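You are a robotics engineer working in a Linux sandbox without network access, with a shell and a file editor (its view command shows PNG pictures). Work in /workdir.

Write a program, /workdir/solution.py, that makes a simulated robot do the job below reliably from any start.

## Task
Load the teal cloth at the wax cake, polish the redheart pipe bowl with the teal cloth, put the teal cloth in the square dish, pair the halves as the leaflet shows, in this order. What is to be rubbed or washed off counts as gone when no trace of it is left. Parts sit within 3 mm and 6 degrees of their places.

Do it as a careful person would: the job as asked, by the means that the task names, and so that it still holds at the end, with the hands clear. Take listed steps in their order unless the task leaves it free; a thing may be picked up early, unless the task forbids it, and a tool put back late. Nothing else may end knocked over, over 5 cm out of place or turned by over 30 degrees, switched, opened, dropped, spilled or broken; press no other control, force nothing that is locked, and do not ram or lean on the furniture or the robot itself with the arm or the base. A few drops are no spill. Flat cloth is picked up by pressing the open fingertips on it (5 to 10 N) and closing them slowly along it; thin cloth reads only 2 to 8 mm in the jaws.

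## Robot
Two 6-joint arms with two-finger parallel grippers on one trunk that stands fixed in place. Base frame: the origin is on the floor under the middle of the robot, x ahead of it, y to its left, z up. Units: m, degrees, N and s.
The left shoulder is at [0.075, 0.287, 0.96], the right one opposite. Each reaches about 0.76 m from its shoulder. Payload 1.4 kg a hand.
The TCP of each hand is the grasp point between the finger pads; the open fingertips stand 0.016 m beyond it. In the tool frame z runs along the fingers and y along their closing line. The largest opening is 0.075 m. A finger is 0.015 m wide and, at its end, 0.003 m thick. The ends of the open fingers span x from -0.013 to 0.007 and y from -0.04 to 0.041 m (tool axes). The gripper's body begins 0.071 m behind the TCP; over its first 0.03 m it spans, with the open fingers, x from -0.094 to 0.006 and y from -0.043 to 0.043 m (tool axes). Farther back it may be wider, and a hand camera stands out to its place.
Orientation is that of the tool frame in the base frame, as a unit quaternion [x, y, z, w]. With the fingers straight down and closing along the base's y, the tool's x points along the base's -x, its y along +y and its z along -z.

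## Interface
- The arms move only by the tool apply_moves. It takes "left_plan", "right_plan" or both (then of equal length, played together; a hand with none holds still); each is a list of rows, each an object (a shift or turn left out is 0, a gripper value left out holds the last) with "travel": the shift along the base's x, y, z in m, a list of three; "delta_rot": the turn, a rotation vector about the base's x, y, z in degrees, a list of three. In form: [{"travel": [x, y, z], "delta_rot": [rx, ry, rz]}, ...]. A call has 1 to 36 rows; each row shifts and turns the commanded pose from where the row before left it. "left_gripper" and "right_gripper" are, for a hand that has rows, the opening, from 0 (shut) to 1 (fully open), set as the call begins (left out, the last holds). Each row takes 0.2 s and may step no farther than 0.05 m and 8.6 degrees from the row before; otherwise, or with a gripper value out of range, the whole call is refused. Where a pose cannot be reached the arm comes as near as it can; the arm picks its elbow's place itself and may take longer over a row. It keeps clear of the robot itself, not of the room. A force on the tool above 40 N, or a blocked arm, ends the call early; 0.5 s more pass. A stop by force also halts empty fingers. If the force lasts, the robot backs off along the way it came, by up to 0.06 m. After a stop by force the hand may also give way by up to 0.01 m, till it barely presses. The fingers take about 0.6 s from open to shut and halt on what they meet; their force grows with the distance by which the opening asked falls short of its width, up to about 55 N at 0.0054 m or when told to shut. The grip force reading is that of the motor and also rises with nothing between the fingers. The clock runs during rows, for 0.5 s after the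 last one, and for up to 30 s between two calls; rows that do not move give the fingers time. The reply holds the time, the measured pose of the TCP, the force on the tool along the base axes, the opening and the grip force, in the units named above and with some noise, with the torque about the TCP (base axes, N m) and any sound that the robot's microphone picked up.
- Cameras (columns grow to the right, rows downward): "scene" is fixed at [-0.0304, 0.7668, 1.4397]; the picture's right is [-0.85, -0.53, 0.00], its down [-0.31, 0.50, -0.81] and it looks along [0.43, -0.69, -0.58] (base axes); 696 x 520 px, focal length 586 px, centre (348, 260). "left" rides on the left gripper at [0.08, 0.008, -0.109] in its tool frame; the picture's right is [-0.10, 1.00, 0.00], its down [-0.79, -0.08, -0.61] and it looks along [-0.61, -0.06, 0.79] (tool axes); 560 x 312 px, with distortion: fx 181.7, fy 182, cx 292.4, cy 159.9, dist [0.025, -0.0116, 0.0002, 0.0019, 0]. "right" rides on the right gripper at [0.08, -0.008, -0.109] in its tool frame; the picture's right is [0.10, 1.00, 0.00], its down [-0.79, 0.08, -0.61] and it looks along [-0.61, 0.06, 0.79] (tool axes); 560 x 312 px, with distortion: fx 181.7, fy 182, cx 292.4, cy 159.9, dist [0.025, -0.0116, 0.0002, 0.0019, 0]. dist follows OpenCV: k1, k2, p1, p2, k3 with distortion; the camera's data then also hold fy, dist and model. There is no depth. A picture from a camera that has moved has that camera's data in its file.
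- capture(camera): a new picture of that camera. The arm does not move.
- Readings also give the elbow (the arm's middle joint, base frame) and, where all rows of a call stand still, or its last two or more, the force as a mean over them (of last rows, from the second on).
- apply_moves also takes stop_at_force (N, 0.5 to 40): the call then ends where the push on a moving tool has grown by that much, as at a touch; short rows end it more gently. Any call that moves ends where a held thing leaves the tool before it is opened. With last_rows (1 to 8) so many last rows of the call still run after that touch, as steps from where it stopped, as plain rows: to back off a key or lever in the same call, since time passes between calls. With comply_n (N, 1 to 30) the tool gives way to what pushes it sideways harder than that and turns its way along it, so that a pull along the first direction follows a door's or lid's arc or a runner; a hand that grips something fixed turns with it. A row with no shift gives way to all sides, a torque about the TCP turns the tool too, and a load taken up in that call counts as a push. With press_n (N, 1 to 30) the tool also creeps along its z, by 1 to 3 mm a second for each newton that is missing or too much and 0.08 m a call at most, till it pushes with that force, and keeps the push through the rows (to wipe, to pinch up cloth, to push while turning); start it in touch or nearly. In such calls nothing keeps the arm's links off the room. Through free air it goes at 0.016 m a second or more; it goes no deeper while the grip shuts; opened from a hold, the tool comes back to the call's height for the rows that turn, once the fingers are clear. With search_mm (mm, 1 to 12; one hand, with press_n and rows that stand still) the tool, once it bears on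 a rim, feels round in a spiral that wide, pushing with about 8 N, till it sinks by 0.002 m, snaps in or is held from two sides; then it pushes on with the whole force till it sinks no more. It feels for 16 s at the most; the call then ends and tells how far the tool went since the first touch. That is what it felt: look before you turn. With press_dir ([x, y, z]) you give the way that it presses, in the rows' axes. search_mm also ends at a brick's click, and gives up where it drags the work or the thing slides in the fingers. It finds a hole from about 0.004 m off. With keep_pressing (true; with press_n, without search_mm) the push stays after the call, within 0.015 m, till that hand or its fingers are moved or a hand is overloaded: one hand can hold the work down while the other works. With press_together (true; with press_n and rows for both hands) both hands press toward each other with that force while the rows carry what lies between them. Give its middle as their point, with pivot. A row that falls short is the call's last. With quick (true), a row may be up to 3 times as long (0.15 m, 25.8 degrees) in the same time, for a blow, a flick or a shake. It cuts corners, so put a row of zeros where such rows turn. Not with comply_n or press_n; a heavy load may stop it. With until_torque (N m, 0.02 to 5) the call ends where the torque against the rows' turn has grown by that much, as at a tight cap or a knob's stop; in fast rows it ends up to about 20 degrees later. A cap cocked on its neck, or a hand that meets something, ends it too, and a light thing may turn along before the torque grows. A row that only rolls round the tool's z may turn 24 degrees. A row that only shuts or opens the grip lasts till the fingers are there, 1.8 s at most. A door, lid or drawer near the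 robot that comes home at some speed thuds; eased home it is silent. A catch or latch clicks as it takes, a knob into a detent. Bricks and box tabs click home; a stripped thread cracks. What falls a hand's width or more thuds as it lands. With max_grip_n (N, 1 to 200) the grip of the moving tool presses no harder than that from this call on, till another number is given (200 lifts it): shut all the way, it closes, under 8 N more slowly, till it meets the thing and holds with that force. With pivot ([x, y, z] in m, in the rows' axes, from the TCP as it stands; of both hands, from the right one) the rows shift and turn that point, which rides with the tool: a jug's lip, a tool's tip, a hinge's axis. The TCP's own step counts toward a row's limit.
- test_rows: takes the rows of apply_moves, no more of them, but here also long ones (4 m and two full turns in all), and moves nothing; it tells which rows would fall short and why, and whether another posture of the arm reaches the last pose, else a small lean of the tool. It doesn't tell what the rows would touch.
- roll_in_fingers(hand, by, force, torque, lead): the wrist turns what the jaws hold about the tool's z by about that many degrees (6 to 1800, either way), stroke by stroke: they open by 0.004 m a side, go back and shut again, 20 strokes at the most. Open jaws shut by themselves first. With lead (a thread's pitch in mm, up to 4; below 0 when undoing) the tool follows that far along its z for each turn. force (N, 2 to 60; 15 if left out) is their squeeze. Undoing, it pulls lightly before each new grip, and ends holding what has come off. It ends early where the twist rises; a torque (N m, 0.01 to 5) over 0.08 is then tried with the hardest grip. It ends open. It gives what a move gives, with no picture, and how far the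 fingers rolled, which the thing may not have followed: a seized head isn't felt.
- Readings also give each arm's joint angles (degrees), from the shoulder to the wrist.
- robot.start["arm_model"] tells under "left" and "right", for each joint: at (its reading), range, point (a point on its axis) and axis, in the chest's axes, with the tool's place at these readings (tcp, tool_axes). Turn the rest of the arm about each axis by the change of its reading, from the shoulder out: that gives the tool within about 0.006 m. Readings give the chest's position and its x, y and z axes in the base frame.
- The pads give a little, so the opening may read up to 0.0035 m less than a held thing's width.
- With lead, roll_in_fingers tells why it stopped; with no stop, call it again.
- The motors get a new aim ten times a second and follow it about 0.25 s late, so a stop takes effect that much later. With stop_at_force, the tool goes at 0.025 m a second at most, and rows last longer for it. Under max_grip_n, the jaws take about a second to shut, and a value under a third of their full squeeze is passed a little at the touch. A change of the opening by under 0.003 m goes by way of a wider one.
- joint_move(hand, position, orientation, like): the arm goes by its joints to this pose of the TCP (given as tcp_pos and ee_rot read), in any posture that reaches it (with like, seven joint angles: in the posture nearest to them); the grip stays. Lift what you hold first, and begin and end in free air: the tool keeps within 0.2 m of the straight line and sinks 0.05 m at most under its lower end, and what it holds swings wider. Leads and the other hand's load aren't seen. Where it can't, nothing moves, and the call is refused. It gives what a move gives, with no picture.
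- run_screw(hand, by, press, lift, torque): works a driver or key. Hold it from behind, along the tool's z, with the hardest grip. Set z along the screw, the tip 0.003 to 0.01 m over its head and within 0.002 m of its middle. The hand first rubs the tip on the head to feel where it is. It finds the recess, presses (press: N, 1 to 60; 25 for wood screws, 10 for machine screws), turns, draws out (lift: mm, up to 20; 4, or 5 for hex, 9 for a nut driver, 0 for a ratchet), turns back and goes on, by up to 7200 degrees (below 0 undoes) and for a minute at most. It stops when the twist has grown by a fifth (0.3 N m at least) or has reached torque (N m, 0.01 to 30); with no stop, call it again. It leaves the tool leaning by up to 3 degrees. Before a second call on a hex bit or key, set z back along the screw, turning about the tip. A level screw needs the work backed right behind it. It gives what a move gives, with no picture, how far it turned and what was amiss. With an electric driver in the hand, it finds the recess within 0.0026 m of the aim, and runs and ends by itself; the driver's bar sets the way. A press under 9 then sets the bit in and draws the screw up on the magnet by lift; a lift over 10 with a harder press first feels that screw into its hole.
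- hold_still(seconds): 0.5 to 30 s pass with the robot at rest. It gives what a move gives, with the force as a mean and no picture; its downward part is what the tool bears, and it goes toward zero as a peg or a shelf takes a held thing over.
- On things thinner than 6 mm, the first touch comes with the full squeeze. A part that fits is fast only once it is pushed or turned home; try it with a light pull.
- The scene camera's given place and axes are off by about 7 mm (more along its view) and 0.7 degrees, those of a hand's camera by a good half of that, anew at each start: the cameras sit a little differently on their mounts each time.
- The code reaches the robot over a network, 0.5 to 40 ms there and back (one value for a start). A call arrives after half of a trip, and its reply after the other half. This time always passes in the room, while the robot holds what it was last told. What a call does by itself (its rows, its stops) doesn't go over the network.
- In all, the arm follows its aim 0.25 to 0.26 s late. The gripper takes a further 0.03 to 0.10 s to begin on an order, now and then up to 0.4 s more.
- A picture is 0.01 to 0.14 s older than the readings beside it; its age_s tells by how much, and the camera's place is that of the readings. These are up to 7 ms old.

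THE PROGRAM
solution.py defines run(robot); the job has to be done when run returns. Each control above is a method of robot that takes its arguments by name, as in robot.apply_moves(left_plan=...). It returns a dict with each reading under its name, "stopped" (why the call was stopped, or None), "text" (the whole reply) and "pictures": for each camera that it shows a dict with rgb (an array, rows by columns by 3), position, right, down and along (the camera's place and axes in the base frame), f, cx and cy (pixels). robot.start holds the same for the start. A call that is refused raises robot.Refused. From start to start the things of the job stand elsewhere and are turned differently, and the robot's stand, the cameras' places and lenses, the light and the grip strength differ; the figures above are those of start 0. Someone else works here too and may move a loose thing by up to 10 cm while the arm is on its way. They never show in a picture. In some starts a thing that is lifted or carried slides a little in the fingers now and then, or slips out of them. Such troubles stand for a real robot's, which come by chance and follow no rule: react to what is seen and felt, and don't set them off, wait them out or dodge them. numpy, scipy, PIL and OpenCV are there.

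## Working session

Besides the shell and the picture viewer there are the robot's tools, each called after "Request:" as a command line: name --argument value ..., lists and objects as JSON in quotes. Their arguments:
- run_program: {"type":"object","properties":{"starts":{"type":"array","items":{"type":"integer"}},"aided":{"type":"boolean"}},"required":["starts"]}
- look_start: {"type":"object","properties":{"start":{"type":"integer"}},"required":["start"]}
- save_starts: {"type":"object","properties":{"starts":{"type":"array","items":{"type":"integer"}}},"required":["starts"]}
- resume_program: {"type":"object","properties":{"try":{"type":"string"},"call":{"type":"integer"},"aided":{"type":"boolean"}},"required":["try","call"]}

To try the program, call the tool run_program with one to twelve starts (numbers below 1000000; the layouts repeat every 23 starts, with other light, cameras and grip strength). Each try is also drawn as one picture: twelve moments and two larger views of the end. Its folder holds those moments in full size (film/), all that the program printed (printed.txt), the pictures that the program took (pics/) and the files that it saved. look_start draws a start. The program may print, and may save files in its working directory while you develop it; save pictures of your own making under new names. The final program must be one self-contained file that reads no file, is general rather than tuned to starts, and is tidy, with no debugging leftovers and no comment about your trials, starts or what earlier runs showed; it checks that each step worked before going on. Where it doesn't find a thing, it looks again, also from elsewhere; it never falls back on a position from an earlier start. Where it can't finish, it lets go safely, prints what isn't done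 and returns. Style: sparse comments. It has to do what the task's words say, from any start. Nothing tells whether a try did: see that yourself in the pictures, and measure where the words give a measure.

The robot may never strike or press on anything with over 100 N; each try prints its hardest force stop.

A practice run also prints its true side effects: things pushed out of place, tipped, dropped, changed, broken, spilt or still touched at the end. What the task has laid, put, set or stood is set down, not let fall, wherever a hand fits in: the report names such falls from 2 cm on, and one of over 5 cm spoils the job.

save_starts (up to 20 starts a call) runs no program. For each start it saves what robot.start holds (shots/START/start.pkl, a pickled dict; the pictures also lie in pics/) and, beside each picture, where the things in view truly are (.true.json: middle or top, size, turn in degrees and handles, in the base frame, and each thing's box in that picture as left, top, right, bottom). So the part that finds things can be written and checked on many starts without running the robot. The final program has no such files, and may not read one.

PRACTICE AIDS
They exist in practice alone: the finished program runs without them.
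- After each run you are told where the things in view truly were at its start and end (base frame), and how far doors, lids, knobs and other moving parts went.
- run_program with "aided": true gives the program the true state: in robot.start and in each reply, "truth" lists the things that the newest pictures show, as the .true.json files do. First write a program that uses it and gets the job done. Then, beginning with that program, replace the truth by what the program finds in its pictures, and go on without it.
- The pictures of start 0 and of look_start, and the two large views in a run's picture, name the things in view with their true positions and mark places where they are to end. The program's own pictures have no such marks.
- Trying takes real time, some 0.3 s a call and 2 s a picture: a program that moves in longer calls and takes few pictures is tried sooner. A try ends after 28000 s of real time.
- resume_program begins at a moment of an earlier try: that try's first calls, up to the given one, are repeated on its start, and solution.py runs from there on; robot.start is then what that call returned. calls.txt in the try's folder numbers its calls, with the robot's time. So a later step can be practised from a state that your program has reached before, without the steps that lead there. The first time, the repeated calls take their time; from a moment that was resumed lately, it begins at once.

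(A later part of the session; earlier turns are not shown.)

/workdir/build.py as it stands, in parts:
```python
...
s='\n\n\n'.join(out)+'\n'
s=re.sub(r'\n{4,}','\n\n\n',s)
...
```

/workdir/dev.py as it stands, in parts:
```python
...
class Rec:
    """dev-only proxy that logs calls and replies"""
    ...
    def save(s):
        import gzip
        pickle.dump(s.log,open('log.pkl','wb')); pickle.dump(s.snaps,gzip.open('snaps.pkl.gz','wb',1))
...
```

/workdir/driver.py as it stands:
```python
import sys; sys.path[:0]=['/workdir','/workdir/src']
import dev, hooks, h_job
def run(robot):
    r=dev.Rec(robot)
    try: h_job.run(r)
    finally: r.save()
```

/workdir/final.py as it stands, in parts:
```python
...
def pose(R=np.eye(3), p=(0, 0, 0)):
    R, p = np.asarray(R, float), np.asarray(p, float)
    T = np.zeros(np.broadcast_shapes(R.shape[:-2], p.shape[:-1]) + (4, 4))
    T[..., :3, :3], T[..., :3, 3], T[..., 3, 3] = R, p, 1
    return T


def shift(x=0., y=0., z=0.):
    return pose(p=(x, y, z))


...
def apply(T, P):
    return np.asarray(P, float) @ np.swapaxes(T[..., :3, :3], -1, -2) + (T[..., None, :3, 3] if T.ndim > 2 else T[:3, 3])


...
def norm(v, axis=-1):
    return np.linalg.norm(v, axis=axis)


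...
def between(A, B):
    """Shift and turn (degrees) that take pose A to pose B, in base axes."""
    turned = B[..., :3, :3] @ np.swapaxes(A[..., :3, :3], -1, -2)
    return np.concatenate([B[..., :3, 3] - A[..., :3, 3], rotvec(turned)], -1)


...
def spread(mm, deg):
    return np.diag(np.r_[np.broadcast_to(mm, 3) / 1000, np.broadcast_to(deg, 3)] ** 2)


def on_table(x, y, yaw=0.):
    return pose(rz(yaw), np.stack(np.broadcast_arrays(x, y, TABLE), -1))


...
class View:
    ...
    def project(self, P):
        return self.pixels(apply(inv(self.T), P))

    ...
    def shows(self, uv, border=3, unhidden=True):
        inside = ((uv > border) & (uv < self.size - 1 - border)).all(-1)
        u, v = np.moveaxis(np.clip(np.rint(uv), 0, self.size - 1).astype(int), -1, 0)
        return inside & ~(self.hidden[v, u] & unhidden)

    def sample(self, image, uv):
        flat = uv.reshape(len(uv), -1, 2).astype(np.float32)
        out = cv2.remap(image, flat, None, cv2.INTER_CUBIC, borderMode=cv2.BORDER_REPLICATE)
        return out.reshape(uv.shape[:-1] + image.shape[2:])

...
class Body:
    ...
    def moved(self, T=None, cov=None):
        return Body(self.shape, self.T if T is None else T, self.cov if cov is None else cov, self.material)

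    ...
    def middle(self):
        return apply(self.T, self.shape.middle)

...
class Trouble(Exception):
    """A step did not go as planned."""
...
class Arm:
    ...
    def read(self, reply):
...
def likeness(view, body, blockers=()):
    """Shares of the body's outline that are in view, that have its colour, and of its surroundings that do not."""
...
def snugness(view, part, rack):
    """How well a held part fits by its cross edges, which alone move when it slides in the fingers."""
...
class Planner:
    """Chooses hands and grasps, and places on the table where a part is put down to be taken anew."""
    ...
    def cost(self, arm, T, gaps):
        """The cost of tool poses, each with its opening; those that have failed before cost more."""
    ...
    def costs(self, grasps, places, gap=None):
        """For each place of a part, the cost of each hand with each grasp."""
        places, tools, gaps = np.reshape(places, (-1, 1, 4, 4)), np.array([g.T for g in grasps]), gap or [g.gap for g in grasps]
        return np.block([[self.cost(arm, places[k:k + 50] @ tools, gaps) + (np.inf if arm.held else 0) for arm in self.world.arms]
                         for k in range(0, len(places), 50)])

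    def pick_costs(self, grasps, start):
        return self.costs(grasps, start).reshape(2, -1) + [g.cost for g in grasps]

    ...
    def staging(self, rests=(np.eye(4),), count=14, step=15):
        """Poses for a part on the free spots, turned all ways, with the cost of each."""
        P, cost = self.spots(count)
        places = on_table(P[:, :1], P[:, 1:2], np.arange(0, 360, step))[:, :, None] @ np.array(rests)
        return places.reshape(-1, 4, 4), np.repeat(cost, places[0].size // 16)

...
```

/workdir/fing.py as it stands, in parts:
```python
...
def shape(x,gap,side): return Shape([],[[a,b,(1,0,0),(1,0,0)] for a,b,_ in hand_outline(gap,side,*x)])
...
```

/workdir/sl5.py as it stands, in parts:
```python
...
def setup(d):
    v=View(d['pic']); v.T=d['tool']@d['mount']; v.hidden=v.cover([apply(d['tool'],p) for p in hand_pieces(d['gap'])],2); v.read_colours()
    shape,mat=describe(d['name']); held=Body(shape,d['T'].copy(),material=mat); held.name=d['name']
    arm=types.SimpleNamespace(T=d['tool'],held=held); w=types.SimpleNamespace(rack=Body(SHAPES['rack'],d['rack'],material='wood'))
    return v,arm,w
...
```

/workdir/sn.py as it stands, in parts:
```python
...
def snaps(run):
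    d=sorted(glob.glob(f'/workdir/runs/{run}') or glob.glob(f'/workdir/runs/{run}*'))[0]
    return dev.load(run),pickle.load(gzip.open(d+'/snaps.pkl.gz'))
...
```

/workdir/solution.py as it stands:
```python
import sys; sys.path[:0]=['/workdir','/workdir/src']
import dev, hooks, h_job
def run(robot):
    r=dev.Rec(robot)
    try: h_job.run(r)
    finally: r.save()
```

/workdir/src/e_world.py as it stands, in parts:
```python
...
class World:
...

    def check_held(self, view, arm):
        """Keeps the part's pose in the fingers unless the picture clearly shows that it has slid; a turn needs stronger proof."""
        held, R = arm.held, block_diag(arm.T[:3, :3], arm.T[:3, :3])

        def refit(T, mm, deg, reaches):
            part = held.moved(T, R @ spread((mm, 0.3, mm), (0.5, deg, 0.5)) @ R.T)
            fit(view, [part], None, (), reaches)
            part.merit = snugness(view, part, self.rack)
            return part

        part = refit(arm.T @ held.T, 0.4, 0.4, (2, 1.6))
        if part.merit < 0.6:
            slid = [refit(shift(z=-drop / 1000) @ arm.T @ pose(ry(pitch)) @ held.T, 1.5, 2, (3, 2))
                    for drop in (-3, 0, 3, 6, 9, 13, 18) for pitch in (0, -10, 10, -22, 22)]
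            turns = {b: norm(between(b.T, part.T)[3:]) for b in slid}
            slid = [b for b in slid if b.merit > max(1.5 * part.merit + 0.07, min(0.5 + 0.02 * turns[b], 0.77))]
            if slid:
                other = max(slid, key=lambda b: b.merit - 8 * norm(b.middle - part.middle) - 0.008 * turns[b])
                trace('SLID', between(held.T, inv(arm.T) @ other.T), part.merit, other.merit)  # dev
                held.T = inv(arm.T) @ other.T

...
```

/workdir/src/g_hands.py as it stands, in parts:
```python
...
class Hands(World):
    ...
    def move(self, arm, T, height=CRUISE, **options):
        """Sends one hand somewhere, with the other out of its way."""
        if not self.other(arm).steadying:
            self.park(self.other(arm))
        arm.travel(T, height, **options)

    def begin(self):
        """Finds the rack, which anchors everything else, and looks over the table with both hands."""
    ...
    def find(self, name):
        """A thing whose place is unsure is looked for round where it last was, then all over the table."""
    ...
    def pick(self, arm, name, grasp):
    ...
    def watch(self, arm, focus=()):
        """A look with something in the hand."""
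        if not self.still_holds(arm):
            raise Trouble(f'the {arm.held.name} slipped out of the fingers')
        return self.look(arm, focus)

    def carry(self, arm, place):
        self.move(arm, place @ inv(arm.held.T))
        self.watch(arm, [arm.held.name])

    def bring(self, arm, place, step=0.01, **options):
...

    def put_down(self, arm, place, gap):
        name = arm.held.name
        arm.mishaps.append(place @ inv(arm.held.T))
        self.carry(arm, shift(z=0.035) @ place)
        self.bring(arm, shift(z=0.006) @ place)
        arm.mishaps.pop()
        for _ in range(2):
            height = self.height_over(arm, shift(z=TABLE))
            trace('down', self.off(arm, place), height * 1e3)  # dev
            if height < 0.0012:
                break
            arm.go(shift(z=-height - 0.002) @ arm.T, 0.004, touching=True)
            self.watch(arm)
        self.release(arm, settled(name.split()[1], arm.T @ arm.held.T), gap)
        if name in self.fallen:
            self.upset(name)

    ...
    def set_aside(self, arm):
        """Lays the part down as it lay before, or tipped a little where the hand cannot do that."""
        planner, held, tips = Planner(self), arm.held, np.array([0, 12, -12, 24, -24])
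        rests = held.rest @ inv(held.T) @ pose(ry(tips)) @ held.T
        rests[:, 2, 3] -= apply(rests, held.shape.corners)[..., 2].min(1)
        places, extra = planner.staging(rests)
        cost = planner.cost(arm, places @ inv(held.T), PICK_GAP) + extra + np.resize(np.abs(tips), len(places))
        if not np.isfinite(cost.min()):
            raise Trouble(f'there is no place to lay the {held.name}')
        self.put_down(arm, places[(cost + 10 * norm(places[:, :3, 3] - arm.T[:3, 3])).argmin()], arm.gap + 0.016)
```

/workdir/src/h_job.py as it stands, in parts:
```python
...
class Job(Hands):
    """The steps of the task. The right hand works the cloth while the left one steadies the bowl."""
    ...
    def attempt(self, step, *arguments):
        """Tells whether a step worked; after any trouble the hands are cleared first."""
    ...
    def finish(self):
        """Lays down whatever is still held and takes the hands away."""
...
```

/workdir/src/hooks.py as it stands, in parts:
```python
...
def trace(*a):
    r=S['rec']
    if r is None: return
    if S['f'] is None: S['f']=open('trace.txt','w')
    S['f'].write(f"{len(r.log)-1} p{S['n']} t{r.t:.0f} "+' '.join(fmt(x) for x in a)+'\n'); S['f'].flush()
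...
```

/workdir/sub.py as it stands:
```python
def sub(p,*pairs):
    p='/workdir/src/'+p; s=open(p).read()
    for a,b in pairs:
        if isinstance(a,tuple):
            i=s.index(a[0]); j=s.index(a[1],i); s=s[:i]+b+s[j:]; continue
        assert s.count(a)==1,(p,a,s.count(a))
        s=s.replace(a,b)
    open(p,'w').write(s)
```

View /workdir/v/a.jpg

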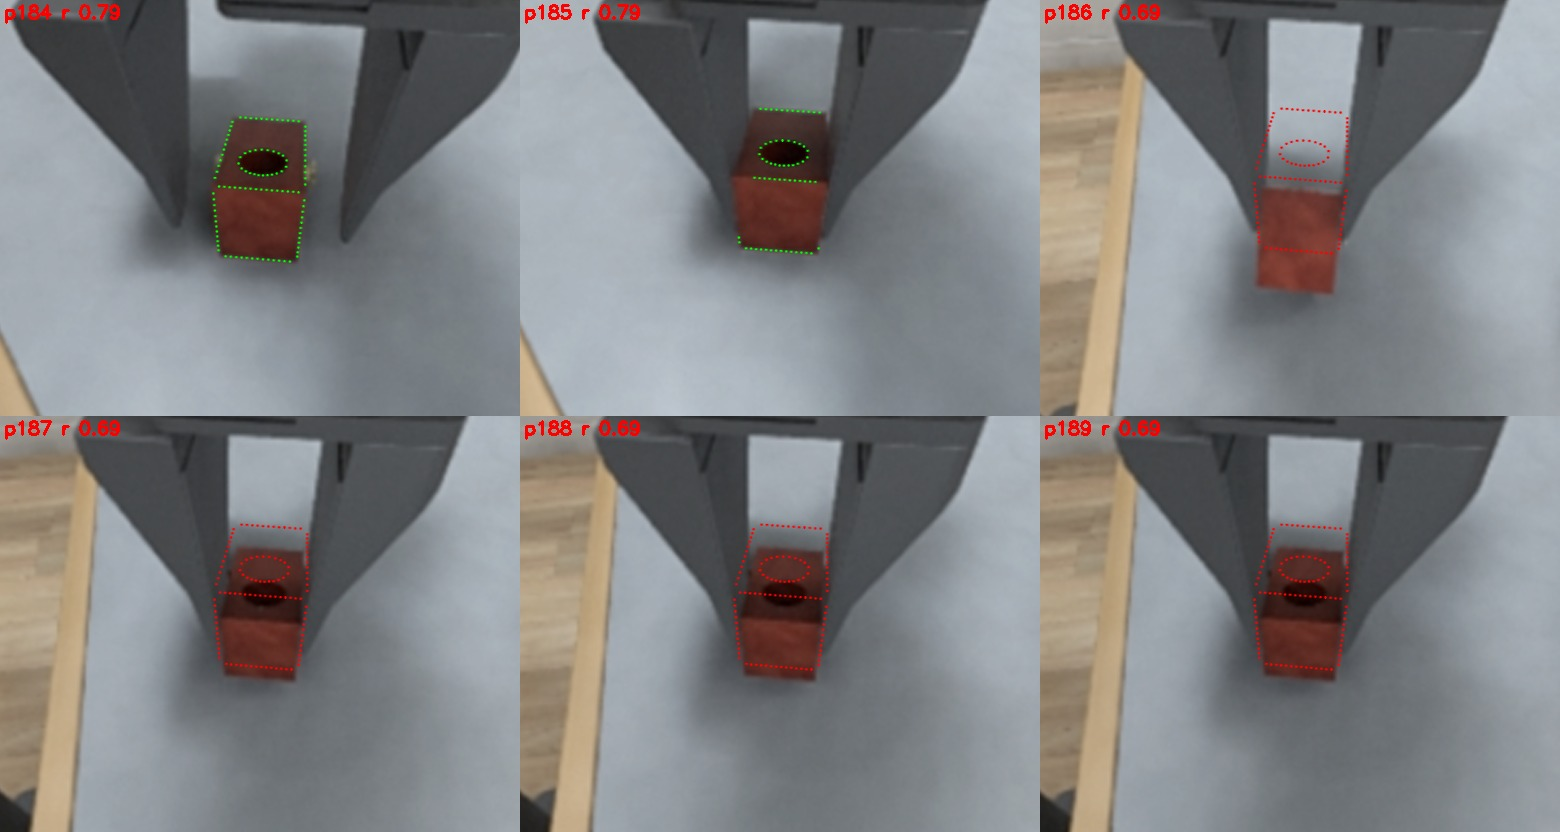

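```bash
cd /workdir; cat sl4.py | head -30; cat > sl6.py <<'EOF'
from sl5 import *
def datum(run,p):
    log,S=snaps(run); s=S[p-1]; rep=log[s['call']][2]; gap=[l[2][s['arm']+'_finger_gap'] for l in log[:s['call']] if isinstance(l[2],dict) and s['arm']+'_finger_gap' in l[2]][-1]
    return dict(run=run,p=p,n=0,name=s['held'][0],pic=dev.pic(rep['pictures'][s['arm']]),tool=s['tool'],mount=s['mount'],gap=gap,T=inv(s['tool'])@s['held'][1],rack=s['rack'])
if __name__=='__main__':
  for p in (186,187):
    d=datum('035_start57',p); v,arm,w=setup(d); held=arm.held; R=block_diag(arm.T[:3,:3],arm.T[:3,:3])
    def refit(T, mm, deg, reaches):
        part = held.moved(T, R @ spread((mm, 0.3, mm), (0.5, deg, 0.5)) @ R.T); fit(v, [part], None, (), reaches); part.merit = snugness(v, part, w.rack); return part
    b=refit(arm.T@held.T,.4,.4,(2,1.6)); print(p,'as is',b.merit,likeness(v,b,[w.rack]))
    for pitch in (-60,-50,-40,-30,-22,-10,0,10,22,40):
        print(pitch,*[f'{refit(shift(z=-drop/1000)@arm.T@pose(ry(pitch))@held.T,1.5,2,(3,2)).merit:.2f}' for drop in (-3,0,3,6,9,13,18,23)])
EOF
python sl6.py
```

```text
"""builds the data set of carry pictures"""
from sn import *
from e_world import *
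D=[]
for run in '017_start0 017_start1 017_start13 017_start4 017_start7 017_start9 018_start11 018_start12 018_start19 018_start7 024_start35 024_start40 024_start41 024_start45 025_start0 025_start14 026_start45 026_start8 029_start34 029_start58 031_start0 031_start14 032_start13 032_start20 033_start25 033_start38 033_start39 033_start42 033_start43 033_start44'.split():
    log,S=snaps(run)
    for k in range(1,len(S)):
        s,p=S[k],S[k-1]
        if 'tool' in s and s['held'] and not p['held'] and s['held'][0] in p['things'] and p['arm']==s['arm']:
            name=s['held'][0]; shape,mat=describe(name)
            T=inv(p['tool'])@p['things'][name][0]
            ax=T[1,:3]; j=np.abs(ax).argmax(); e=np.eye(3)[j]*np.sign(ax[j])
            T[:3,:3]=turn(np.degrees(np.cross(T[:3,:3]@e,(0,1,0))))@T[:3,:3]; T[1,3]-=apply(T,shape.middle)[1]
            for n in (0,1):
                if k+n<len(S) and S[k+n]['held']:
                    s=S[k+n]; r=log[s['call']][2]
                    D.append(dict(run=run,p=k+n+1,n=n,name=name,T=T,tool=s['tool'],mount=s['mount'],rack=s['rack'],arm=s['arm'],gap=next(x[2][s['arm']+'_finger_gap'] for x in log[s['call']::-1] if s['arm']+'_finger_gap' in x[2]),pic=dev.pic(r['pictures'][s['arm']]),used=inv(s['tool'])@s['held'][1]))
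pickle.dump(D,open('v/carry.pkl','wb')); print(len(D), sum(d['n']==0 for d in D), sum('holly stem'==d['name'] for d in D))
186 as is 0.031037093881851073 (np.float64(0.7684449489216799), np.float32(0.44035113), np.float64(0.6040862455206402))
-60 0.04 0.05 0.04 0.03 0.02 0.04 0.06 0.04
-50 0.06 0.05 0.04 0.05 0.03 0.04 0.07 0.09
-40 0.02 0.06 0.05 0.05 0.03 0.03 0.04 0.09
-30 0.02 0.02 0.06 0.04 0.04 0.03 0.05 0.10
-22 0.07 0.02 0.05 0.06 0.05 0.05 0.04 0.07
-10 0.05 0.07 0.09 0.09 0.09 0.06 0.05 0.12
0 0.06 0.04 0.14 0.16 0.07 0.11 0.11 0.43
10 0.09 0.09 0.09 0.15 0.17 0.17 0.34 0.43
22 0.13 0.20 0.15 0.15 0.22 0.45 0.66 0.31
40 0.08 0.15 0.16 0.11 0.51 0.52 0.91 0.13
187 as is 0.21906340300731075 (np.float64(0.7783534830166955), np.float32(0.8281465), np.float64(0.6489316932050697))
-60 0.06 0.08 0.04 0.13 0.17 0.28 0.51 0.53
-50 0.11 0.10 0.08 0.15 0.17 0.13 0.66 0.47
-40 0.08 0.11 0.11 0.10 0.11 0.12 0.27 0.45
-30 0.16 0.17 0.12 0.12 0.13 0.31 0.23 0.59
-22 0.13 0.16 0.16 0.18 0.21 0.33 0.51 0.61
-10 0.15 0.16 0.26 0.36 0.68 0.94 0.58 0.19
0 0.27 0.24 0.43 0.61 0.95 0.96 0.22 0.21
10 0.27 0.57 0.59 0.61 0.30 0.42 0.36 0.36
22 0.49 0.27 0.34 0.36 0.30 0.30 0.28 0.26
40 0.42 0.42 0.34 0.39 0.41 0.15 0.19 0.28
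```

```bash
cd /workdir; python sl5.py > v/sl5_before.txt; python - <<'EOF'
from sub import sub
sub('e_world.py',
("""            slid = [refit(shift(z=-drop / 1000) @ arm.T @ pose(ry(pitch)) @ held.T, 1.5, 2, (3, 2))
                    for drop in (-3, 0, 3, 6, 9, 13, 18) for pitch in (0, -10, 10, -22, 22)]
""","""            ways = list(product((-3, 0, 3, 6, 9, 13, 18), (0, -10, 10, -22, 22)))
            ways += list(product((9, 13, 18, 23), (-32, 32, -42, 42))) if part.merit < 0.15 else []
            slid = [refit(shift(z=-drop / 1000) @ arm.T @ pose(ry(pitch)) @ held.T, 1.5, 2, (3, 2)) for drop, pitch in ways]
"""),
("""    def check_held(self, view, arm):""","""    def is_bare(self, view, point):
        \"\"\"Whether the table round a point is still bare; what has come to lie there is noted.\"\"\"
        uv = view.project(self.CELLS)
        taken = view.shows(uv) & (view.sample(view.maps['table'], uv) < 0.3) & (norm((self.CELLS - point)[:, :2]) < 0.036)
        self.covered[taken] = self.bare[taken] + 2
        return taken.sum() < 4

    def check_held(self, view, arm):"""))
sub('g_hands.py',
("""        self.move(arm, place @ inv(arm.held.T))
        self.watch(arm, [arm.held.name])
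""","""        before = arm.held.T
        self.move(arm, place @ inv(before))
        view = self.watch(arm, [arm.held.name])
        if norm(between(before, arm.held.T)[3:]) > 15:
            raise Trouble(f'the {arm.held.name} has turned in the fingers')
        return view
"""),
("""    def put_down(self, arm, place, gap):""","""    def put_down(self, arm, place, gap, wary=True):"""),
("""        self.carry(arm, shift(z=0.035) @ place)
""","""        view = self.carry(arm, shift(z=0.035) @ place)
        if not self.is_bare(view, apply(place, arm.held.shape.middle)) and wary:
            raise Trouble(f'the spot for the {name} is taken')
"""),
("np.array([0, 12, -12, 24, -24])","np.array([0, 12, -12, 24, -24, 38, -38])"),
("or tipped a little where","or tipped where"),
("arm.gap + 0.016)","arm.gap + 0.016, False)"))
EOF
sed -i "s/033_start44'/033_start44 034_start62 034_start65 034_start30 034_start61 034_start81 034_start68 035_start57 035_start64 035_start24 035_start37 035_start29 035_start48 035_start63 035_start67'/" sl4.py; python sl4.py; time python sl5.py > v/sl5_after.txt; cat v/sl5_before.txt; echo; cat v/sl5_after.txt
```

```text
1140 582 103
78 018_start11 19 0 redheart bowl [ -2.4   3.9 -19.7] pitch 28.2 [0.16 0.8 ]
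79 018_start11 20 1 redheart bowl [  3.7  -0.2 -18.7] pitch 28.5 [0.16 0.83]
88 018_start11 91 0 redheart bowl [-1.1 -0.  -2.8] pitch -0.2 [0.19 0.93]
89 018_start11 92 1 redheart bowl [-0.6 -0.1 -2.9] pitch -0.1 [0.16 0.87]
106 018_start11 196 0 boxwood stem [-0.4 -0.1  3.7] pitch 1.0 [0.29 0.56]
157 018_start12 336 1 purpleheart stem [0.8 0.2 3.2] pitch -0.3 [0.15 0.57]
174 018_start19 112 0 holly bowl [-0.7 -0.  -1.8] pitch 0.5 [0.17 0.76]
175 018_start19 113 1 holly bowl [-0.7 -0.  -1.7] pitch 0.5 [0.09 0.99]
182 018_start19 163 0 redheart bowl [ 0.2  0.3 -8.1] pitch 3.4 [0.16 0.86]
183 018_start19 164 1 redheart bowl [-4.8 -0.4 -6.3] pitch 2.7 [0.33 0.97]
186 018_start19 193 0 ebony bowl [-0.4 -0.1 -4.9] pitch 2.2 [0.36 0.81]
187 018_start19 194 1 ebony bowl [-2.2 -0.1 -4.6] pitch 4.6 [0.38 0.92]
198 018_start7 56 0 purpleheart bowl [-0.   0.  -2.6] pitch -0.2 [0.33 0.91]
199 018_start7 57 1 purpleheart bowl [-2.4  0.1 -2.7] pitch 10.4 [0.43 0.93]
294 024_start40 181 0 holly bowl [-2.2  0.1 -2.5] pitch 2.0 [0.13 0.8 ]
295 024_start40 182 1 holly bowl [-1.2  0.1 -2.5] pitch -0.9 [0.27 0.84]
306 024_start41 96 0 purpleheart bowl [-0.2  0.1 -3.2] pitch -1.0 [0.38 0.9 ]
307 024_start41 97 1 purpleheart bowl [-0.8  0.2 -2.9] pitch -0.9 [0.31 0.88]
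318 024_start41 155 0 boxwood bowl [ -5.6   0.2 -14.4] pitch 13.8 [0.11 0.86]
319 024_start41 156 1 boxwood bowl [  0.6   0.2 -16.2] pitch 11.1 [0.18 0.9 ]
328 024_start41 242 0 boxwood bowl [-1.   0.4 -5.3] pitch 0.7 [0.19 0.95]
329 024_start41 243 1 boxwood bowl [-0.7  0.3 -5.3] pitch 0.6 [0.11 0.93]
473 029_start34 188 0 boxwood bowl [-0.6 -1.2 -2.9] pitch -2.0 [0.23 0.86]
474 029_start34 189 1 boxwood bowl [-0.3 -0.3 -2.5] pitch -2.3 [0.27 0.87]
517 031_start14 19 0 ebony stem [ 0.8 -2.7  0.9] pitch 6.0 [0.48 0.93]
519 031_start14 37 0 purpleheart bowl [ 2.2 -0.6 -3.1] pitch -0.7 [0.13 0.93]
600 033_start38 93 0 purpleheart bowl [ 0.5  1.3 -3.6] pitch -0.9 [0.33 0.62]
601 033_start38 94 1 purpleheart bowl [ 0.5  1.1 -3.6] pitch -0.8 [0.26 0.55]

78 018_start11 19 0 redheart bowl [ -2.4   3.9 -19.7] pitch 28.2 [0.16 0.8 ]
79 018_start11 20 1 redheart bowl [  3.7  -0.2 -18.7] pitch 28.5 [0.16 0.83]
88 018_start11 91 0 redheart bowl [-1.1 -0.  -2.8] pitch -0.2 [0.19 0.93]
89 018_start11 92 1 redheart bowl [-0.6 -0.1 -2.9] pitch -0.1 [0.16 0.87]
106 018_start11 196 0 boxwood stem [-0.4 -0.1  3.7] pitch 1.0 [0.29 0.56]
157 018_start12 336 1 purpleheart stem [0.8 0.2 3.2] pitch -0.3 [0.15 0.57]
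174 018_start19 112 0 holly bowl [-0.7 -0.  -1.8] pitch 0.5 [0.17 0.76]
175 018_start19 113 1 holly bowl [-0.7 -0.  -1.7] pitch 0.5 [0.09 0.99]
182 018_start19 163 0 redheart bowl [ 0.2  0.3 -8.1] pitch 3.4 [0.16 0.86]
183 018_start19 164 1 redheart bowl [-4.8 -0.4 -6.3] pitch 2.7 [0.33 0.97]
186 018_start19 193 0 ebony bowl [-0.4 -0.1 -4.9] pitch 2.2 [0.36 0.81]
187 018_start19 194 1 ebony bowl [-2.2 -0.1 -4.6] pitch 4.6 [0.38 0.92]
198 018_start7 56 0 purpleheart bowl [-0.   0.  -2.6] pitch -0.2 [0.33 0.91]
199 018_start7 57 1 purpleheart bowl [-2.4  0.1 -2.7] pitch 10.4 [0.43 0.93]
294 024_start40 181 0 holly bowl [-2.2  0.1 -2.5] pitch 2.0 [0.13 0.8 ]
295 024_start40 182 1 holly bowl [-1.2  0.1 -2.5] pitch -0.9 [0.27 0.84]
306 024_start41 96 0 purpleheart bowl [-0.2  0.1 -3.2] pitch -1.0 [0.38 0.9 ]
307 024_start41 97 1 purpleheart bowl [-0.8  0.2 -2.9] pitch -0.9 [0.31 0.88]
318 024_start41 155 0 boxwood bowl [ -5.6   0.2 -14.4] pitch 13.8 [0.11 0.86]
319 024_start41 156 1 boxwood bowl [  0.6   0.2 -16.2] pitch 11.1 [0.18 0.9 ]
328 024_start41 242 0 boxwood bowl [-1.   0.4 -5.3] pitch 0.7 [0.19 0.95]
329 024_start41 243 1 boxwood bowl [-0.7  0.3 -5.3] pitch 0.6 [0.11 0.93]
473 029_start34 188 0 boxwood bowl [-0.6 -1.2 -2.9] pitch -2.0 [0.23 0.86]
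474 029_start34 189 1 boxwood bowl [-0.3 -0.3 -2.5] pitch -2.3 [0.27 0.87]
517 031_start14 19 0 ebony stem [ 0.8 -2.7  0.9] pitch 6.0 [0.48 0.93]
519 031_start14 37 0 purpleheart bowl [ 2.2 -0.6 -3.1] pitch -0.7 [0.13 0.93]
600 033_start38 93 0 purpleheart bowl [ 0.5  1.3 -3.6] pitch -0.9 [0.33 0.62]
601 033_start38 94 1 purpleheart bowl [ 0.5  1.1 -3.6] pitch -0.8 [0.26 0.55]
906 035_start57 186 0 redheart bowl [ -1.4  -4.4 -24.7] pitch 32.5 [0.03 0.84]
907 035_start57 187 1 redheart bowl [  1.1   3.8 -15.3] pitch -2.0 [0.22 0.95]
1053 035_start48 77 1 ebony bowl [-3.2 -0.1 -0.3] pitch 1.8 [0.52 0.92]
real	1m55.302s
user	1m54.295s
sys	0m0.630s
```

```bash
cd /workdir; python - <<'EOF'
from sn import *
for d in sorted(glob.glob('runs/03[45]_start*')):
    run=d.split('/')[1]; log,S=snaps(run)
    p=[int(l.split()[1][1:]) for l in open(d+'/trace.txt') if 'cloth in dish' in l][-1]
    o=[]
    for n in ('dish','cloth'):
        a=S[p-1]['things'][n]; 
        far=max(norm((s['things'][n][0]-a[0])[:2,3]) for s in S[p:] if n in s['things']); b=S[-1]['things'].get(n)
        o.append(f"{n} far {far*1e3:.0f} end {norm((b[0]-a[0])[:2,3])*1e3:.0f} trust {a[3]:.2f}->{b[3]:.2f} fresh {sum(n in s['fresh'] for s in S[p:])}")
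    print(run,*o)
EOF
```

```text
034_start30 dish far 0 end 0 trust 0.65->0.65 fresh 0 cloth far 34 end 34 trust 0.84->0.86 fresh 4
034_start61 dish far 0 end 0 trust 0.67->0.67 fresh 0 cloth far 0 end 0 trust 1.00->1.00 fresh 0
034_start62 dish far 0 end 0 trust 0.81->0.81 fresh 0 cloth far 0 end 0 trust 1.00->0.00 fresh 0
034_start65 dish far 0 end 0 trust 0.95->0.95 fresh 0 cloth far 0 end 0 trust 0.74->0.00 fresh 0
034_start68 dish far 0 end 0 trust 0.73->0.73 fresh 0 cloth far 79 end 68 trust 1.00->0.02 fresh 5
034_start81 dish far 0 end 0 trust 0.94->0.94 fresh 0 cloth far 119 end 10 trust 0.99->0.09 fresh 8
035_start24 dish far 0 end 0 trust 0.67->0.67 fresh 0 cloth far 0 end 0 trust 1.00->0.03 fresh 0
035_start29 dish far 0 end 0 trust 0.80->0.80 fresh 0 cloth far 19 end 19 trust 0.99->0.03 fresh 2
035_start37 dish far 0 end 0 trust 0.74->0.74 fresh 0 cloth far 39 end 39 trust 0.85->0.04 fresh 2
035_start48 dish far 0 end 0 trust 0.86->0.86 fresh 0 cloth far 108 end 108 trust 0.98->0.84 fresh 4
035_start57 dish far 0 end 0 trust 0.95->0.95 fresh 0 cloth far 0 end 0 trust 0.94->0.94 fresh 0
035_start63 dish far 0 end 0 trust 0.74->0.74 fresh 0 cloth far 25 end 25 trust 0.94->0.62 fresh 1
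035_start64 dish far 0 end 0 trust 0.79->0.79 fresh 0 cloth far 80 end 80 trust 1.00->0.32 fresh 2
035_start67 dish far 0 end 0 trust 0.71->0.71 fresh 0 cloth far 0 end 0 trust 0.93->0.03 fresh 0
```

```bash
cd /workdir; cat > x_spot.py <<'EOF'
import sys; sys.path[:0]=['/workdir','/workdir/src']
import dev, hooks
from h_job import *
def run(robot):
    r=dev.Rec(robot)
    try:
        j=Job(r); j.begin()
        name='ebony bowl'
        def a():
            T=j.find(name).T; wax=j.find('wax')
            g=GRASPS['bowl'][0]; pl=Planner(j,[name,'wax'])
            places=on_table(wax.middle[0]+.01,wax.middle[1]+.02,np.arange(0,360,15))
            c=pl.costs(g,places)+pl.pick_costs(g,T).ravel(); k,m=np.unravel_index(c.argmin(),c.shape)
            arm,gr=j.arms[m//len(g)],g[m%len(g)]
            j.pick(arm,name,gr); j.put_down(arm,places[k],gr.gap)
        print('A',j.attempt(a),[x.held for x in j.arms],j.things[name].middle)
        def b():
            T=j.find(name).T; g=GRASPS['bowl'][0]; pl=Planner(j,[name]); c=pl.pick_costs(g,T).ravel(); m=c.argmin()
            arm,gr=j.arms[m//len(g)],g[m%len(g)]
            j.pick(arm,name,gr)
            arm.held.T=pose(ry(-22))@shift(z=-.006)@arm.held.T
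            places,extra=pl.staging(); c=pl.cost(arm,places@inv(arm.held.T),PICK_GAP)+extra
            j.put_down(arm,places[c.argmin()],gr.gap)
        print('B',j.attempt(b),[x.held for x in j.arms],j.things[name].middle)
        print('C',j.attempt(j.pair,name))
        j.finish()
    finally: r.save()
EOF
cp x_spot.py solution.py
```

```text
(no output)
```

Request:
run_program --starts '[0]' --aided true

```text
start 0: the program ran to its end; ended at 175 s after 108 calls; force stops 0; side effects: none; picture: runs/036_start0/film.png
truly, at the start (base frame, m): teal cloth middle [0.455, 0.002, 0.742], its own corners [[0.408, 0.049, 0.742], [0.417, -0.05, 0.742], [0.501, -0.044, 0.742], [0.492, 0.055, 0.742]], 100% lying open; wax cake middle [0.429, -0.115, 0.755], turned 23.0 degrees; redheart pipe bowl middle [0.343, -0.306, 0.757], turned -136.0 degrees; square dish top [0.27, -0.134, 0.744], turned -99.0 degrees; boxwood pipe bowl middle [0.445, 0.311, 0.757], turned -57.0 degrees; boxwood pipe stem middle [0.55, -0.263, 0.745], turned -21.0 degrees; purpleheart pipe bowl middle [0.504, 0.418, 0.757], turned 29.0 degrees; purpleheart pipe stem middle [0.598, -0.115, 0.745], turned -29.0 degrees; holly pipe bowl middle [0.591, 0.424, 0.757], turned 133.0 degrees; holly pipe stem middle [0.523, -0.109, 0.745], turned 5.0 degrees; ebony pipe bowl middle [0.407, 0.244, 0.757], turned 2.0 degrees; ebony pipe stem middle [0.632, -0.183, 0.745], turned 20.0 degrees; redheart pipe stem middle [0.519, -0.185, 0.745], turned 17.0 degrees; square dish middle [0.27, -0.134, 0.748], turned -99.0 degrees
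truly, at the end (base frame, m): teal cloth middle [0.455, 0.002, 0.742], its own corners [[0.408, 0.049, 0.742], [0.417, -0.05, 0.742], [0.501, -0.044, 0.742], [0.492, 0.055, 0.742]], 100% lying open; wax cake middle [0.429, -0.115, 0.755], turned 23.0 degrees; redheart pipe bowl middle [0.343, -0.306, 0.757], turned -136.0 degrees; square dish top [0.27, -0.134, 0.744], turned -99.0 degrees; boxwood pipe bowl middle [0.445, 0.311, 0.757], turned -57.0 degrees; boxwood pipe stem middle [0.55, -0.263, 0.745], turned -21.0 degrees; purpleheart pipe bowl middle [0.504, 0.418, 0.757], turned 29.0 degrees; purpleheart pipe stem middle [0.598, -0.115, 0.745], turned -29.0 degrees; holly pipe bowl middle [0.591, 0.424, 0.757], turned 133.0 degrees; holly pipe stem middle [0.523, -0.109, 0.745], turned 5.0 degrees; ebony pipe bowl middle [0.585, 0.047, 0.767], turned 0.0 degrees; ebony pipe stem middle [0.632, -0.183, 0.745], turned 20.0 degrees; redheart pipe stem middle [0.519, -0.185, 0.745], turned 17.0 degrees; small drill bush middle [0.425, 0.489, 0.758], turned -90.0 degrees; small drill bush middle [0.425, 0.531, 0.758], turned -90.0 degrees; small drill bush middle [0.465, 0.489, 0.758], turned -90.0 degrees
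Setback: the spot for the ebony bowl is taken.
A False [None, None] [0.33824139 0.0027839  0.75431245]
Setback: the ebony bowl has turned in the fingers.
B False [None, None] [ 0.27961413 -0.00168112  0.75434521]
C True
```

```bash
cd /workdir; cat build.py; sed -n '1,45p;80,231p' src/c_view.py
```

```text
"""build.py: concatenates src/a..h into one self-contained file (final.py)"""
import glob,re,sys
out=[]
for i,f in enumerate(sorted(glob.glob('/workdir/src/[a-h]_*.py'))):
    L=[l.rstrip('\n') for l in open(f)]
    L=[l for l in L if not l.endswith('# dev') and not re.match(r'from [a-h]_\w+ import \*',l)]
    out.append('\n'.join(L).strip('\n'))
s='\n\n\n'.join(out)+'\n'
s=re.sub(r'\n{4,}','\n\n\n',s)
s=s.replace('import Rotation\n\n\n','import Rotation\n\n')
open(sys.argv[1] if len(sys.argv)>1 else '/workdir/final.py','w').write(s)
compile(s,'final','exec')
print(len(s.splitlines()),'lines; dev words:',re.findall(r'\b(trace|snap|true\(|truth|hooks|dev)\b',s))
from b_shapes import *


class View:
    """One picture with its camera model. T is the camera's pose in the base frame."""

    def __init__(self, picture):
        self.rgb = np.ascontiguousarray(picture['rgb'], np.float32)
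        u, _, vt = np.linalg.svd(np.column_stack([picture['right'], picture['down'], picture['along']]))
        self.T = pose(u @ vt, picture['position'])
        self.f = np.array([picture['f'], picture.get('fy', picture['f'])])
        self.c = np.array([picture['cx'], picture['cy']]) - 0.5
        self.dist = np.asarray(picture.get('dist', np.zeros(5)), float)
        self.size = np.array(self.rgb.shape[1::-1])
        self.hidden = np.zeros(self.rgb.shape[:2], bool)

    def pixels(self, P):
        """Pixels of points given in the camera's frame."""
        k1, k2, p1, p2, _ = self.dist
        depth = np.maximum(P[..., 2], 1e-3)
        x, y = np.clip(P[..., 0] / depth, -2.2, 2.2), np.clip(P[..., 1] / depth, -2.2, 2.2)
        r2 = np.minimum(x * x + y * y, 3.6)
        k = 1 + k1 * r2 + k2 * r2 * r2
        return np.stack([x * k + 2 * p1 * x * y + p2 * (r2 + 2 * x * x),
                         y * k + p1 * (r2 + 2 * y * y) + 2 * p2 * x * y], -1) * self.f + self.c

    def project(self, P):
        return self.pixels(apply(inv(self.T), P))

    def rays(self, uv):
        uv = np.asarray(uv, float)
        P = np.concatenate([(uv - self.c) / self.f, np.ones(uv.shape[:-1] + (1,))], -1)
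        for _ in range(5):
            P[..., :2] += (uv - self.pixels(P)) / self.f
        return P

    def on_level(self, uv, z):
        d = self.rays(uv) @ self.T[:3, :3].T
        return self.T[:3, 3] + d * (z - self.T[2, 3]) / np.minimum(d[..., 2:], -1e-3)

    def shows(self, uv, border=3, unhidden=True):
        inside = ((uv > border) & (uv < self.size - 1 - border)).all(-1)
        u, v = np.moveaxis(np.clip(np.rint(uv), 0, self.size - 1).astype(int), -1, 0)
        return inside & ~(self.hidden[v, u] & unhidden)


        self.maps = {
            'table': ramp(vivid, 0.13, 0.07) * ramp(light, -1.1, -0.8),
            'wood': hued(-64, 14, 0.4),
            'yellow': hued(-72, 7, 0.4),
            'pale': ramp(vivid, 0.36, 0.26) * ramp(0.55 * a - 0.83 * b, 0.05, 0.11) * ramp(light, -0.85, -0.6),
            'dark': ramp(light, -0.75, -1.15) * ramp(vivid, 0.45, 0.3),
            'purple': hued(34, 22, 0.33),
            'red': hued(-18, 16, 0.36),
            'teal': hued(180, 30, 0.4)}


class Body:
    """A shape at a pose, with the covariance of that pose and how well the last fit bore it out."""

    def __init__(self, shape, T, cov=None, material=None):
        self.shape, self.T, self.material = shape, T, material
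        self.cov = spread(0.01, 0.01) if cov is None else cov
        self.seen, self.support, self.merit, self.trust = 0, 0., 0., 0.

    def moved(self, T=None, cov=None):
        return Body(self.shape, self.T if T is None else T, self.cov if cov is None else cov, self.material)

    @property
    def middle(self):
        return apply(self.T, self.shape.middle)

    def pieces(self):
        return [apply(self.T, s.points) for s in self.shape.solids + self.shape.lumps]


def edge_points(view, body, blockers=()):
    """Visible points along a body's edges, with their pixels, their normals and the edge of each."""
    shape, T = body.shape, inv(view.T) @ body.T
    eye = inv(T)[:3, 3]
    A, B, n1, n2 = np.moveaxis(shape.edges, 1, 0)
    front1, front2 = ((eye - A) * n1).sum(1) > 0, ((eye - A) * n2).sum(1) > 0
    length = norm(view.pixels(apply(T, A)) - view.pixels(apply(T, B)))
    trim = np.where(shape.is_mark & (length < 9), 0, 1.5)
    count = np.where(front1 | front2, np.clip(np.rint((length - 2 * trim) / 2), 1, 60), 0).astype(int)
    edge = np.repeat(np.arange(len(A)), count)
    s = (np.arange(len(edge)) - np.repeat(np.cumsum(count) - count, count) + 0.5) / count[edge]
    s = 0.5 + (s - 0.5) * np.maximum(1 - 2 * trim / np.maximum(length, 1e-3), 0)[edge]
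    X = A[edge] + s[:, None] * (B - A)[edge]
    P = apply(T, X)
    uv = view.pixels(P)
    along = view.pixels(apply(T, X + 1e-3 * (B - A)[edge])) - uv
    along /= norm(along)[:, None] + 1e-12
    keep = view.shows(uv) & (P[:, 2] > 0.02)
    for solid in shape.lumps:
        keep &= ~solid.hides(eye, X)
    for solid in shape.solids if len(shape.solids) > 1 else ():
        keep &= ~solid.hides(eye, X, -2e-4)
    for other in blockers:
        if other is not body:
            back = inv(other.T) @ body.T
            for solid in other.shape.solids + other.shape.lumps:
                keep &= ~solid.hides(apply(back, eye), apply(back, X), -2e-4)
    rim = (front1 != front2)[edge]
    X, uv, along, edge, rim = X[keep], uv[keep], along[keep], edge[keep], rim[keep]
    i, j = cKDTree(uv).query_pairs(2.4, output_type='ndarray').T
    clash = (edge[i] != edge[j]) & (np.abs((along[i] * along[j]).sum(1)) > 0.93)
    keep = ~np.isin(np.arange(len(uv)), np.r_[i[clash], j[clash]]) | rim | (trim == 0)[edge]
    return X[keep], uv[keep], np.column_stack([-along[:, 1], along[:, 0]])[keep], edge[keep]


def find_steps(view, uv, normal, edge, reach):
    """Offset along each normal to the colour step nearby, and that step's strength."""
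    t = np.arange(-np.ceil(reach) - 3, np.ceil(reach) + 3.01, 0.5)
    along = np.column_stack([normal[:, 1], -normal[:, 0]])
    grid = uv[:, None, None] + t[:, None, None] * normal[:, None, None] + np.array([-0.6, 0.6])[:, None] * along[:, None, None]
    profile = view.sample(view.rgb, grid).mean(2)
    index = np.arange(len(uv))
    for step in (-1, 1):
        mate = np.clip(index + step, 0, len(uv) - 1)
        profile = 0.7 * profile + 0.3 * profile[np.where(edge[mate] == edge, mate, index)]
    g = norm(ndimage.gaussian_filter1d(profile, 1.3, axis=1, order=1, mode='nearest')) * 2
    contrast = g * 10 / np.sqrt(profile.mean(2).clip(0) + 15)
    peak = np.zeros(g.shape, bool)
    peak[:, 1:-1] = (g[:, 1:-1] >= g[:, :-2]) & (g[:, 1:-1] > g[:, 2:])
    score = np.where(peak & (np.abs(t) <= reach), contrast / (contrast + 12) * np.exp(-0.5 * (t / reach) ** 2), 0)
    k = np.clip(score.argmax(1), 1, len(t) - 2)
    a, b, c = g[index, k - 1], g[index, k], g[index, k + 1]
    offset = t[k] + 0.25 * np.clip((c - a) / np.maximum(2 * b - a - c, 1e-6), -1, 1)
    return offset, np.where(score.max(1) > 0, contrast[index, k], 0)


def match(view, body, blockers, reach):
    X, uv, normal, edge = edge_points(view, body, blockers)
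    if len(X) < 3:
        return X[:0], uv[:0], normal[:0], edge[:0], np.zeros(0)
    offset, strength = find_steps(view, uv, normal, edge, reach)
    return X, uv + offset[:, None] * normal, normal, edge, strength ** 2 / (strength ** 2 + 36)


def pulls(view, body, X, target, normal):
    """Pixel misses along the normals, and how they change as the points move."""
    P = apply(body.T, X)
    uv = view.project(P + 1e-5 * np.eye(4, 3, -1)[:, None])
    return P, ((target - uv[0]) * normal).sum(1), ((uv[1:] - uv[0]) * normal).sum(2).T * 1e5


def lever(P, g, T):
    return np.hstack([g, np.radians(np.cross(P - T[:3, 3], g))])


def fit(view, bodies, sway=None, blockers=(), reaches=(4, 2.5, 2), expected=()):
    """Moves the bodies, and the camera within its covariance sway, until their edges lie on the picture's."""
    camera = Body(None, view.T, sway)
    movers = [camera] + list(bodies)
    first = list(expected) + [m.T for m in movers[len(expected):]]
    prior = block_diag(*[inv(m.cov) for m in movers])
    for reach in reaches:
        found = [match(view, b, blockers, reach) for b in bodies]
        for scale in (reach * 0.7, reach * 0.5, reach * 0.4):
            H = prior.copy()
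            drive = prior @ np.concatenate([between(m.T, T) for m, T in zip(movers, first)])
            for k, (body, (X, target, normal, edge, trust)) in enumerate(zip(bodies, found), 1):
                body.seen, body.support = len(X), 0.
                if len(X):
                    P, miss, g = pulls(view, body, X, target, normal)
                    w = trust / (1 + (miss / scale) ** 2) ** 2
                    body.support = (trust / (1 + (miss / 0.9) ** 4)).mean()
                    w /= 0.4 ** 2 + np.bincount(edge, w)[edge] * 0.15 ** 2
                    J = np.hstack([-lever(P, g, view.T), lever(P, g, body.T)])
                    at = np.r_[0:6, 6 * k:6 * k + 6]
                    H[np.ix_(at, at)] += J.T @ (J * w[:, None])
                    drive[at] += J.T @ (w * miss)
            cov = inv(H)
            for m, d in zip(movers, (cov @ drive).reshape(-1, 6)):
                m.T = nudged(m.T, d)
            view.T = camera.T
    for k, m in enumerate(movers):
        m.cov = cov[6 * k:6 * k + 6, 6 * k:6 * k + 6]
    return camera.cov


def home_in(view, probes, cov, seed=0):
    """Moves the camera, within its covariance, until points with weights lie on the images given with them."""
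    rng = np.random.default_rng(seed)
    images = [np.where(view.hidden, 0.4, image).astype(np.float32) for image, _, _ in probes]
    P, weight = np.vstack([p[1] for p in probes]), np.concatenate([p[2] for p in probes])
    layer = np.concatenate([np.full(len(p[1]), k) for k, p in enumerate(probes)])
    mean, scatter, stiffness = np.zeros(6), cov, inv(cov)
    for step, blur in enumerate((4, 3, 2.5, 2, 1.5, 1.5, 1, 1, 1, 1)):
        stack = np.pad([cv2.GaussianBlur(i, (0, 0), blur) for i in images], ((0, 0), (1, 1), (1, 1)), constant_values=0.4)
        d = rng.multivariate_normal(mean, scatter, 1500 if step < 2 else 400)
        uv = np.clip(np.rint(view.pixels(apply(inv(nudged(view.T, d)), P))) + 1, 0, view.size + 1).astype(int)
        score = stack[layer, uv[..., 1], uv[..., 0]] @ weight / np.abs(weight).sum() - 0.0015 * (d @ stiffness * d).sum(1)
        best = d[np.argsort(-score)[:35]]
        mean, scatter = best.mean(0), 1.3 * np.cov(best.T) + 0.15 * scatter
    view.T = nudged(view.T, mean)
```

```bash
cd /workdir; python - <<'EOF'
p='src/a_kin.py'; s=open(p).read()
if not s.startswith('"""'):
    open(p,'w').write('''"""Waxes the cloth, polishes the redheart bowl, puts the cloth in the dish and pairs the pipe halves in the rack.

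Every picture fits edge models of the things, which corrects both their poses and the calibration of the arms.
"""
'''+s)
EOF
python build.py; python unused.py; grep -n -E "trace|open\(|pickle|import |print\(" final.py; cp final.py solution.py; cp final.py old/final037.py; cp -r src old/src037; mkdir -p /tmp/iso && cp solution.py /tmp/iso && cd /tmp/iso && python -c "import solution; print(solution.run)"; cd /workdir
```

```text
2277 lines; dev words: ['trace', 'trace']
unused def run
longest [143, 145, 145, 147, 147, 152, 152, 155]
5:from collections import namedtuple
6:from itertools import product
8:import numpy as np
9:import cv2
10:from scipy import ndimage
11:from scipy.linalg import block_diag
12:from scipy.spatial import ConvexHull, cKDTree
13:from scipy.spatial.transform import Rotation
1051:        doubt = np.sqrt(np.trace(sway[:3, :3])) / 0.2 * view.f[0] + np.radians(np.sqrt(np.trace(sway[3:, 3:]))) * view.f[0]
2248:            print(f'Setback: {trouble}.')
2255:                print(f'Setback while clearing the hands: {trouble}.')
2277:    print(f'Not done: {"; ".join(step[2] for step in steps)} ({job.trouble})' if steps else 'Done.')
<function run at 0x7f24a2bbf2e0>
```

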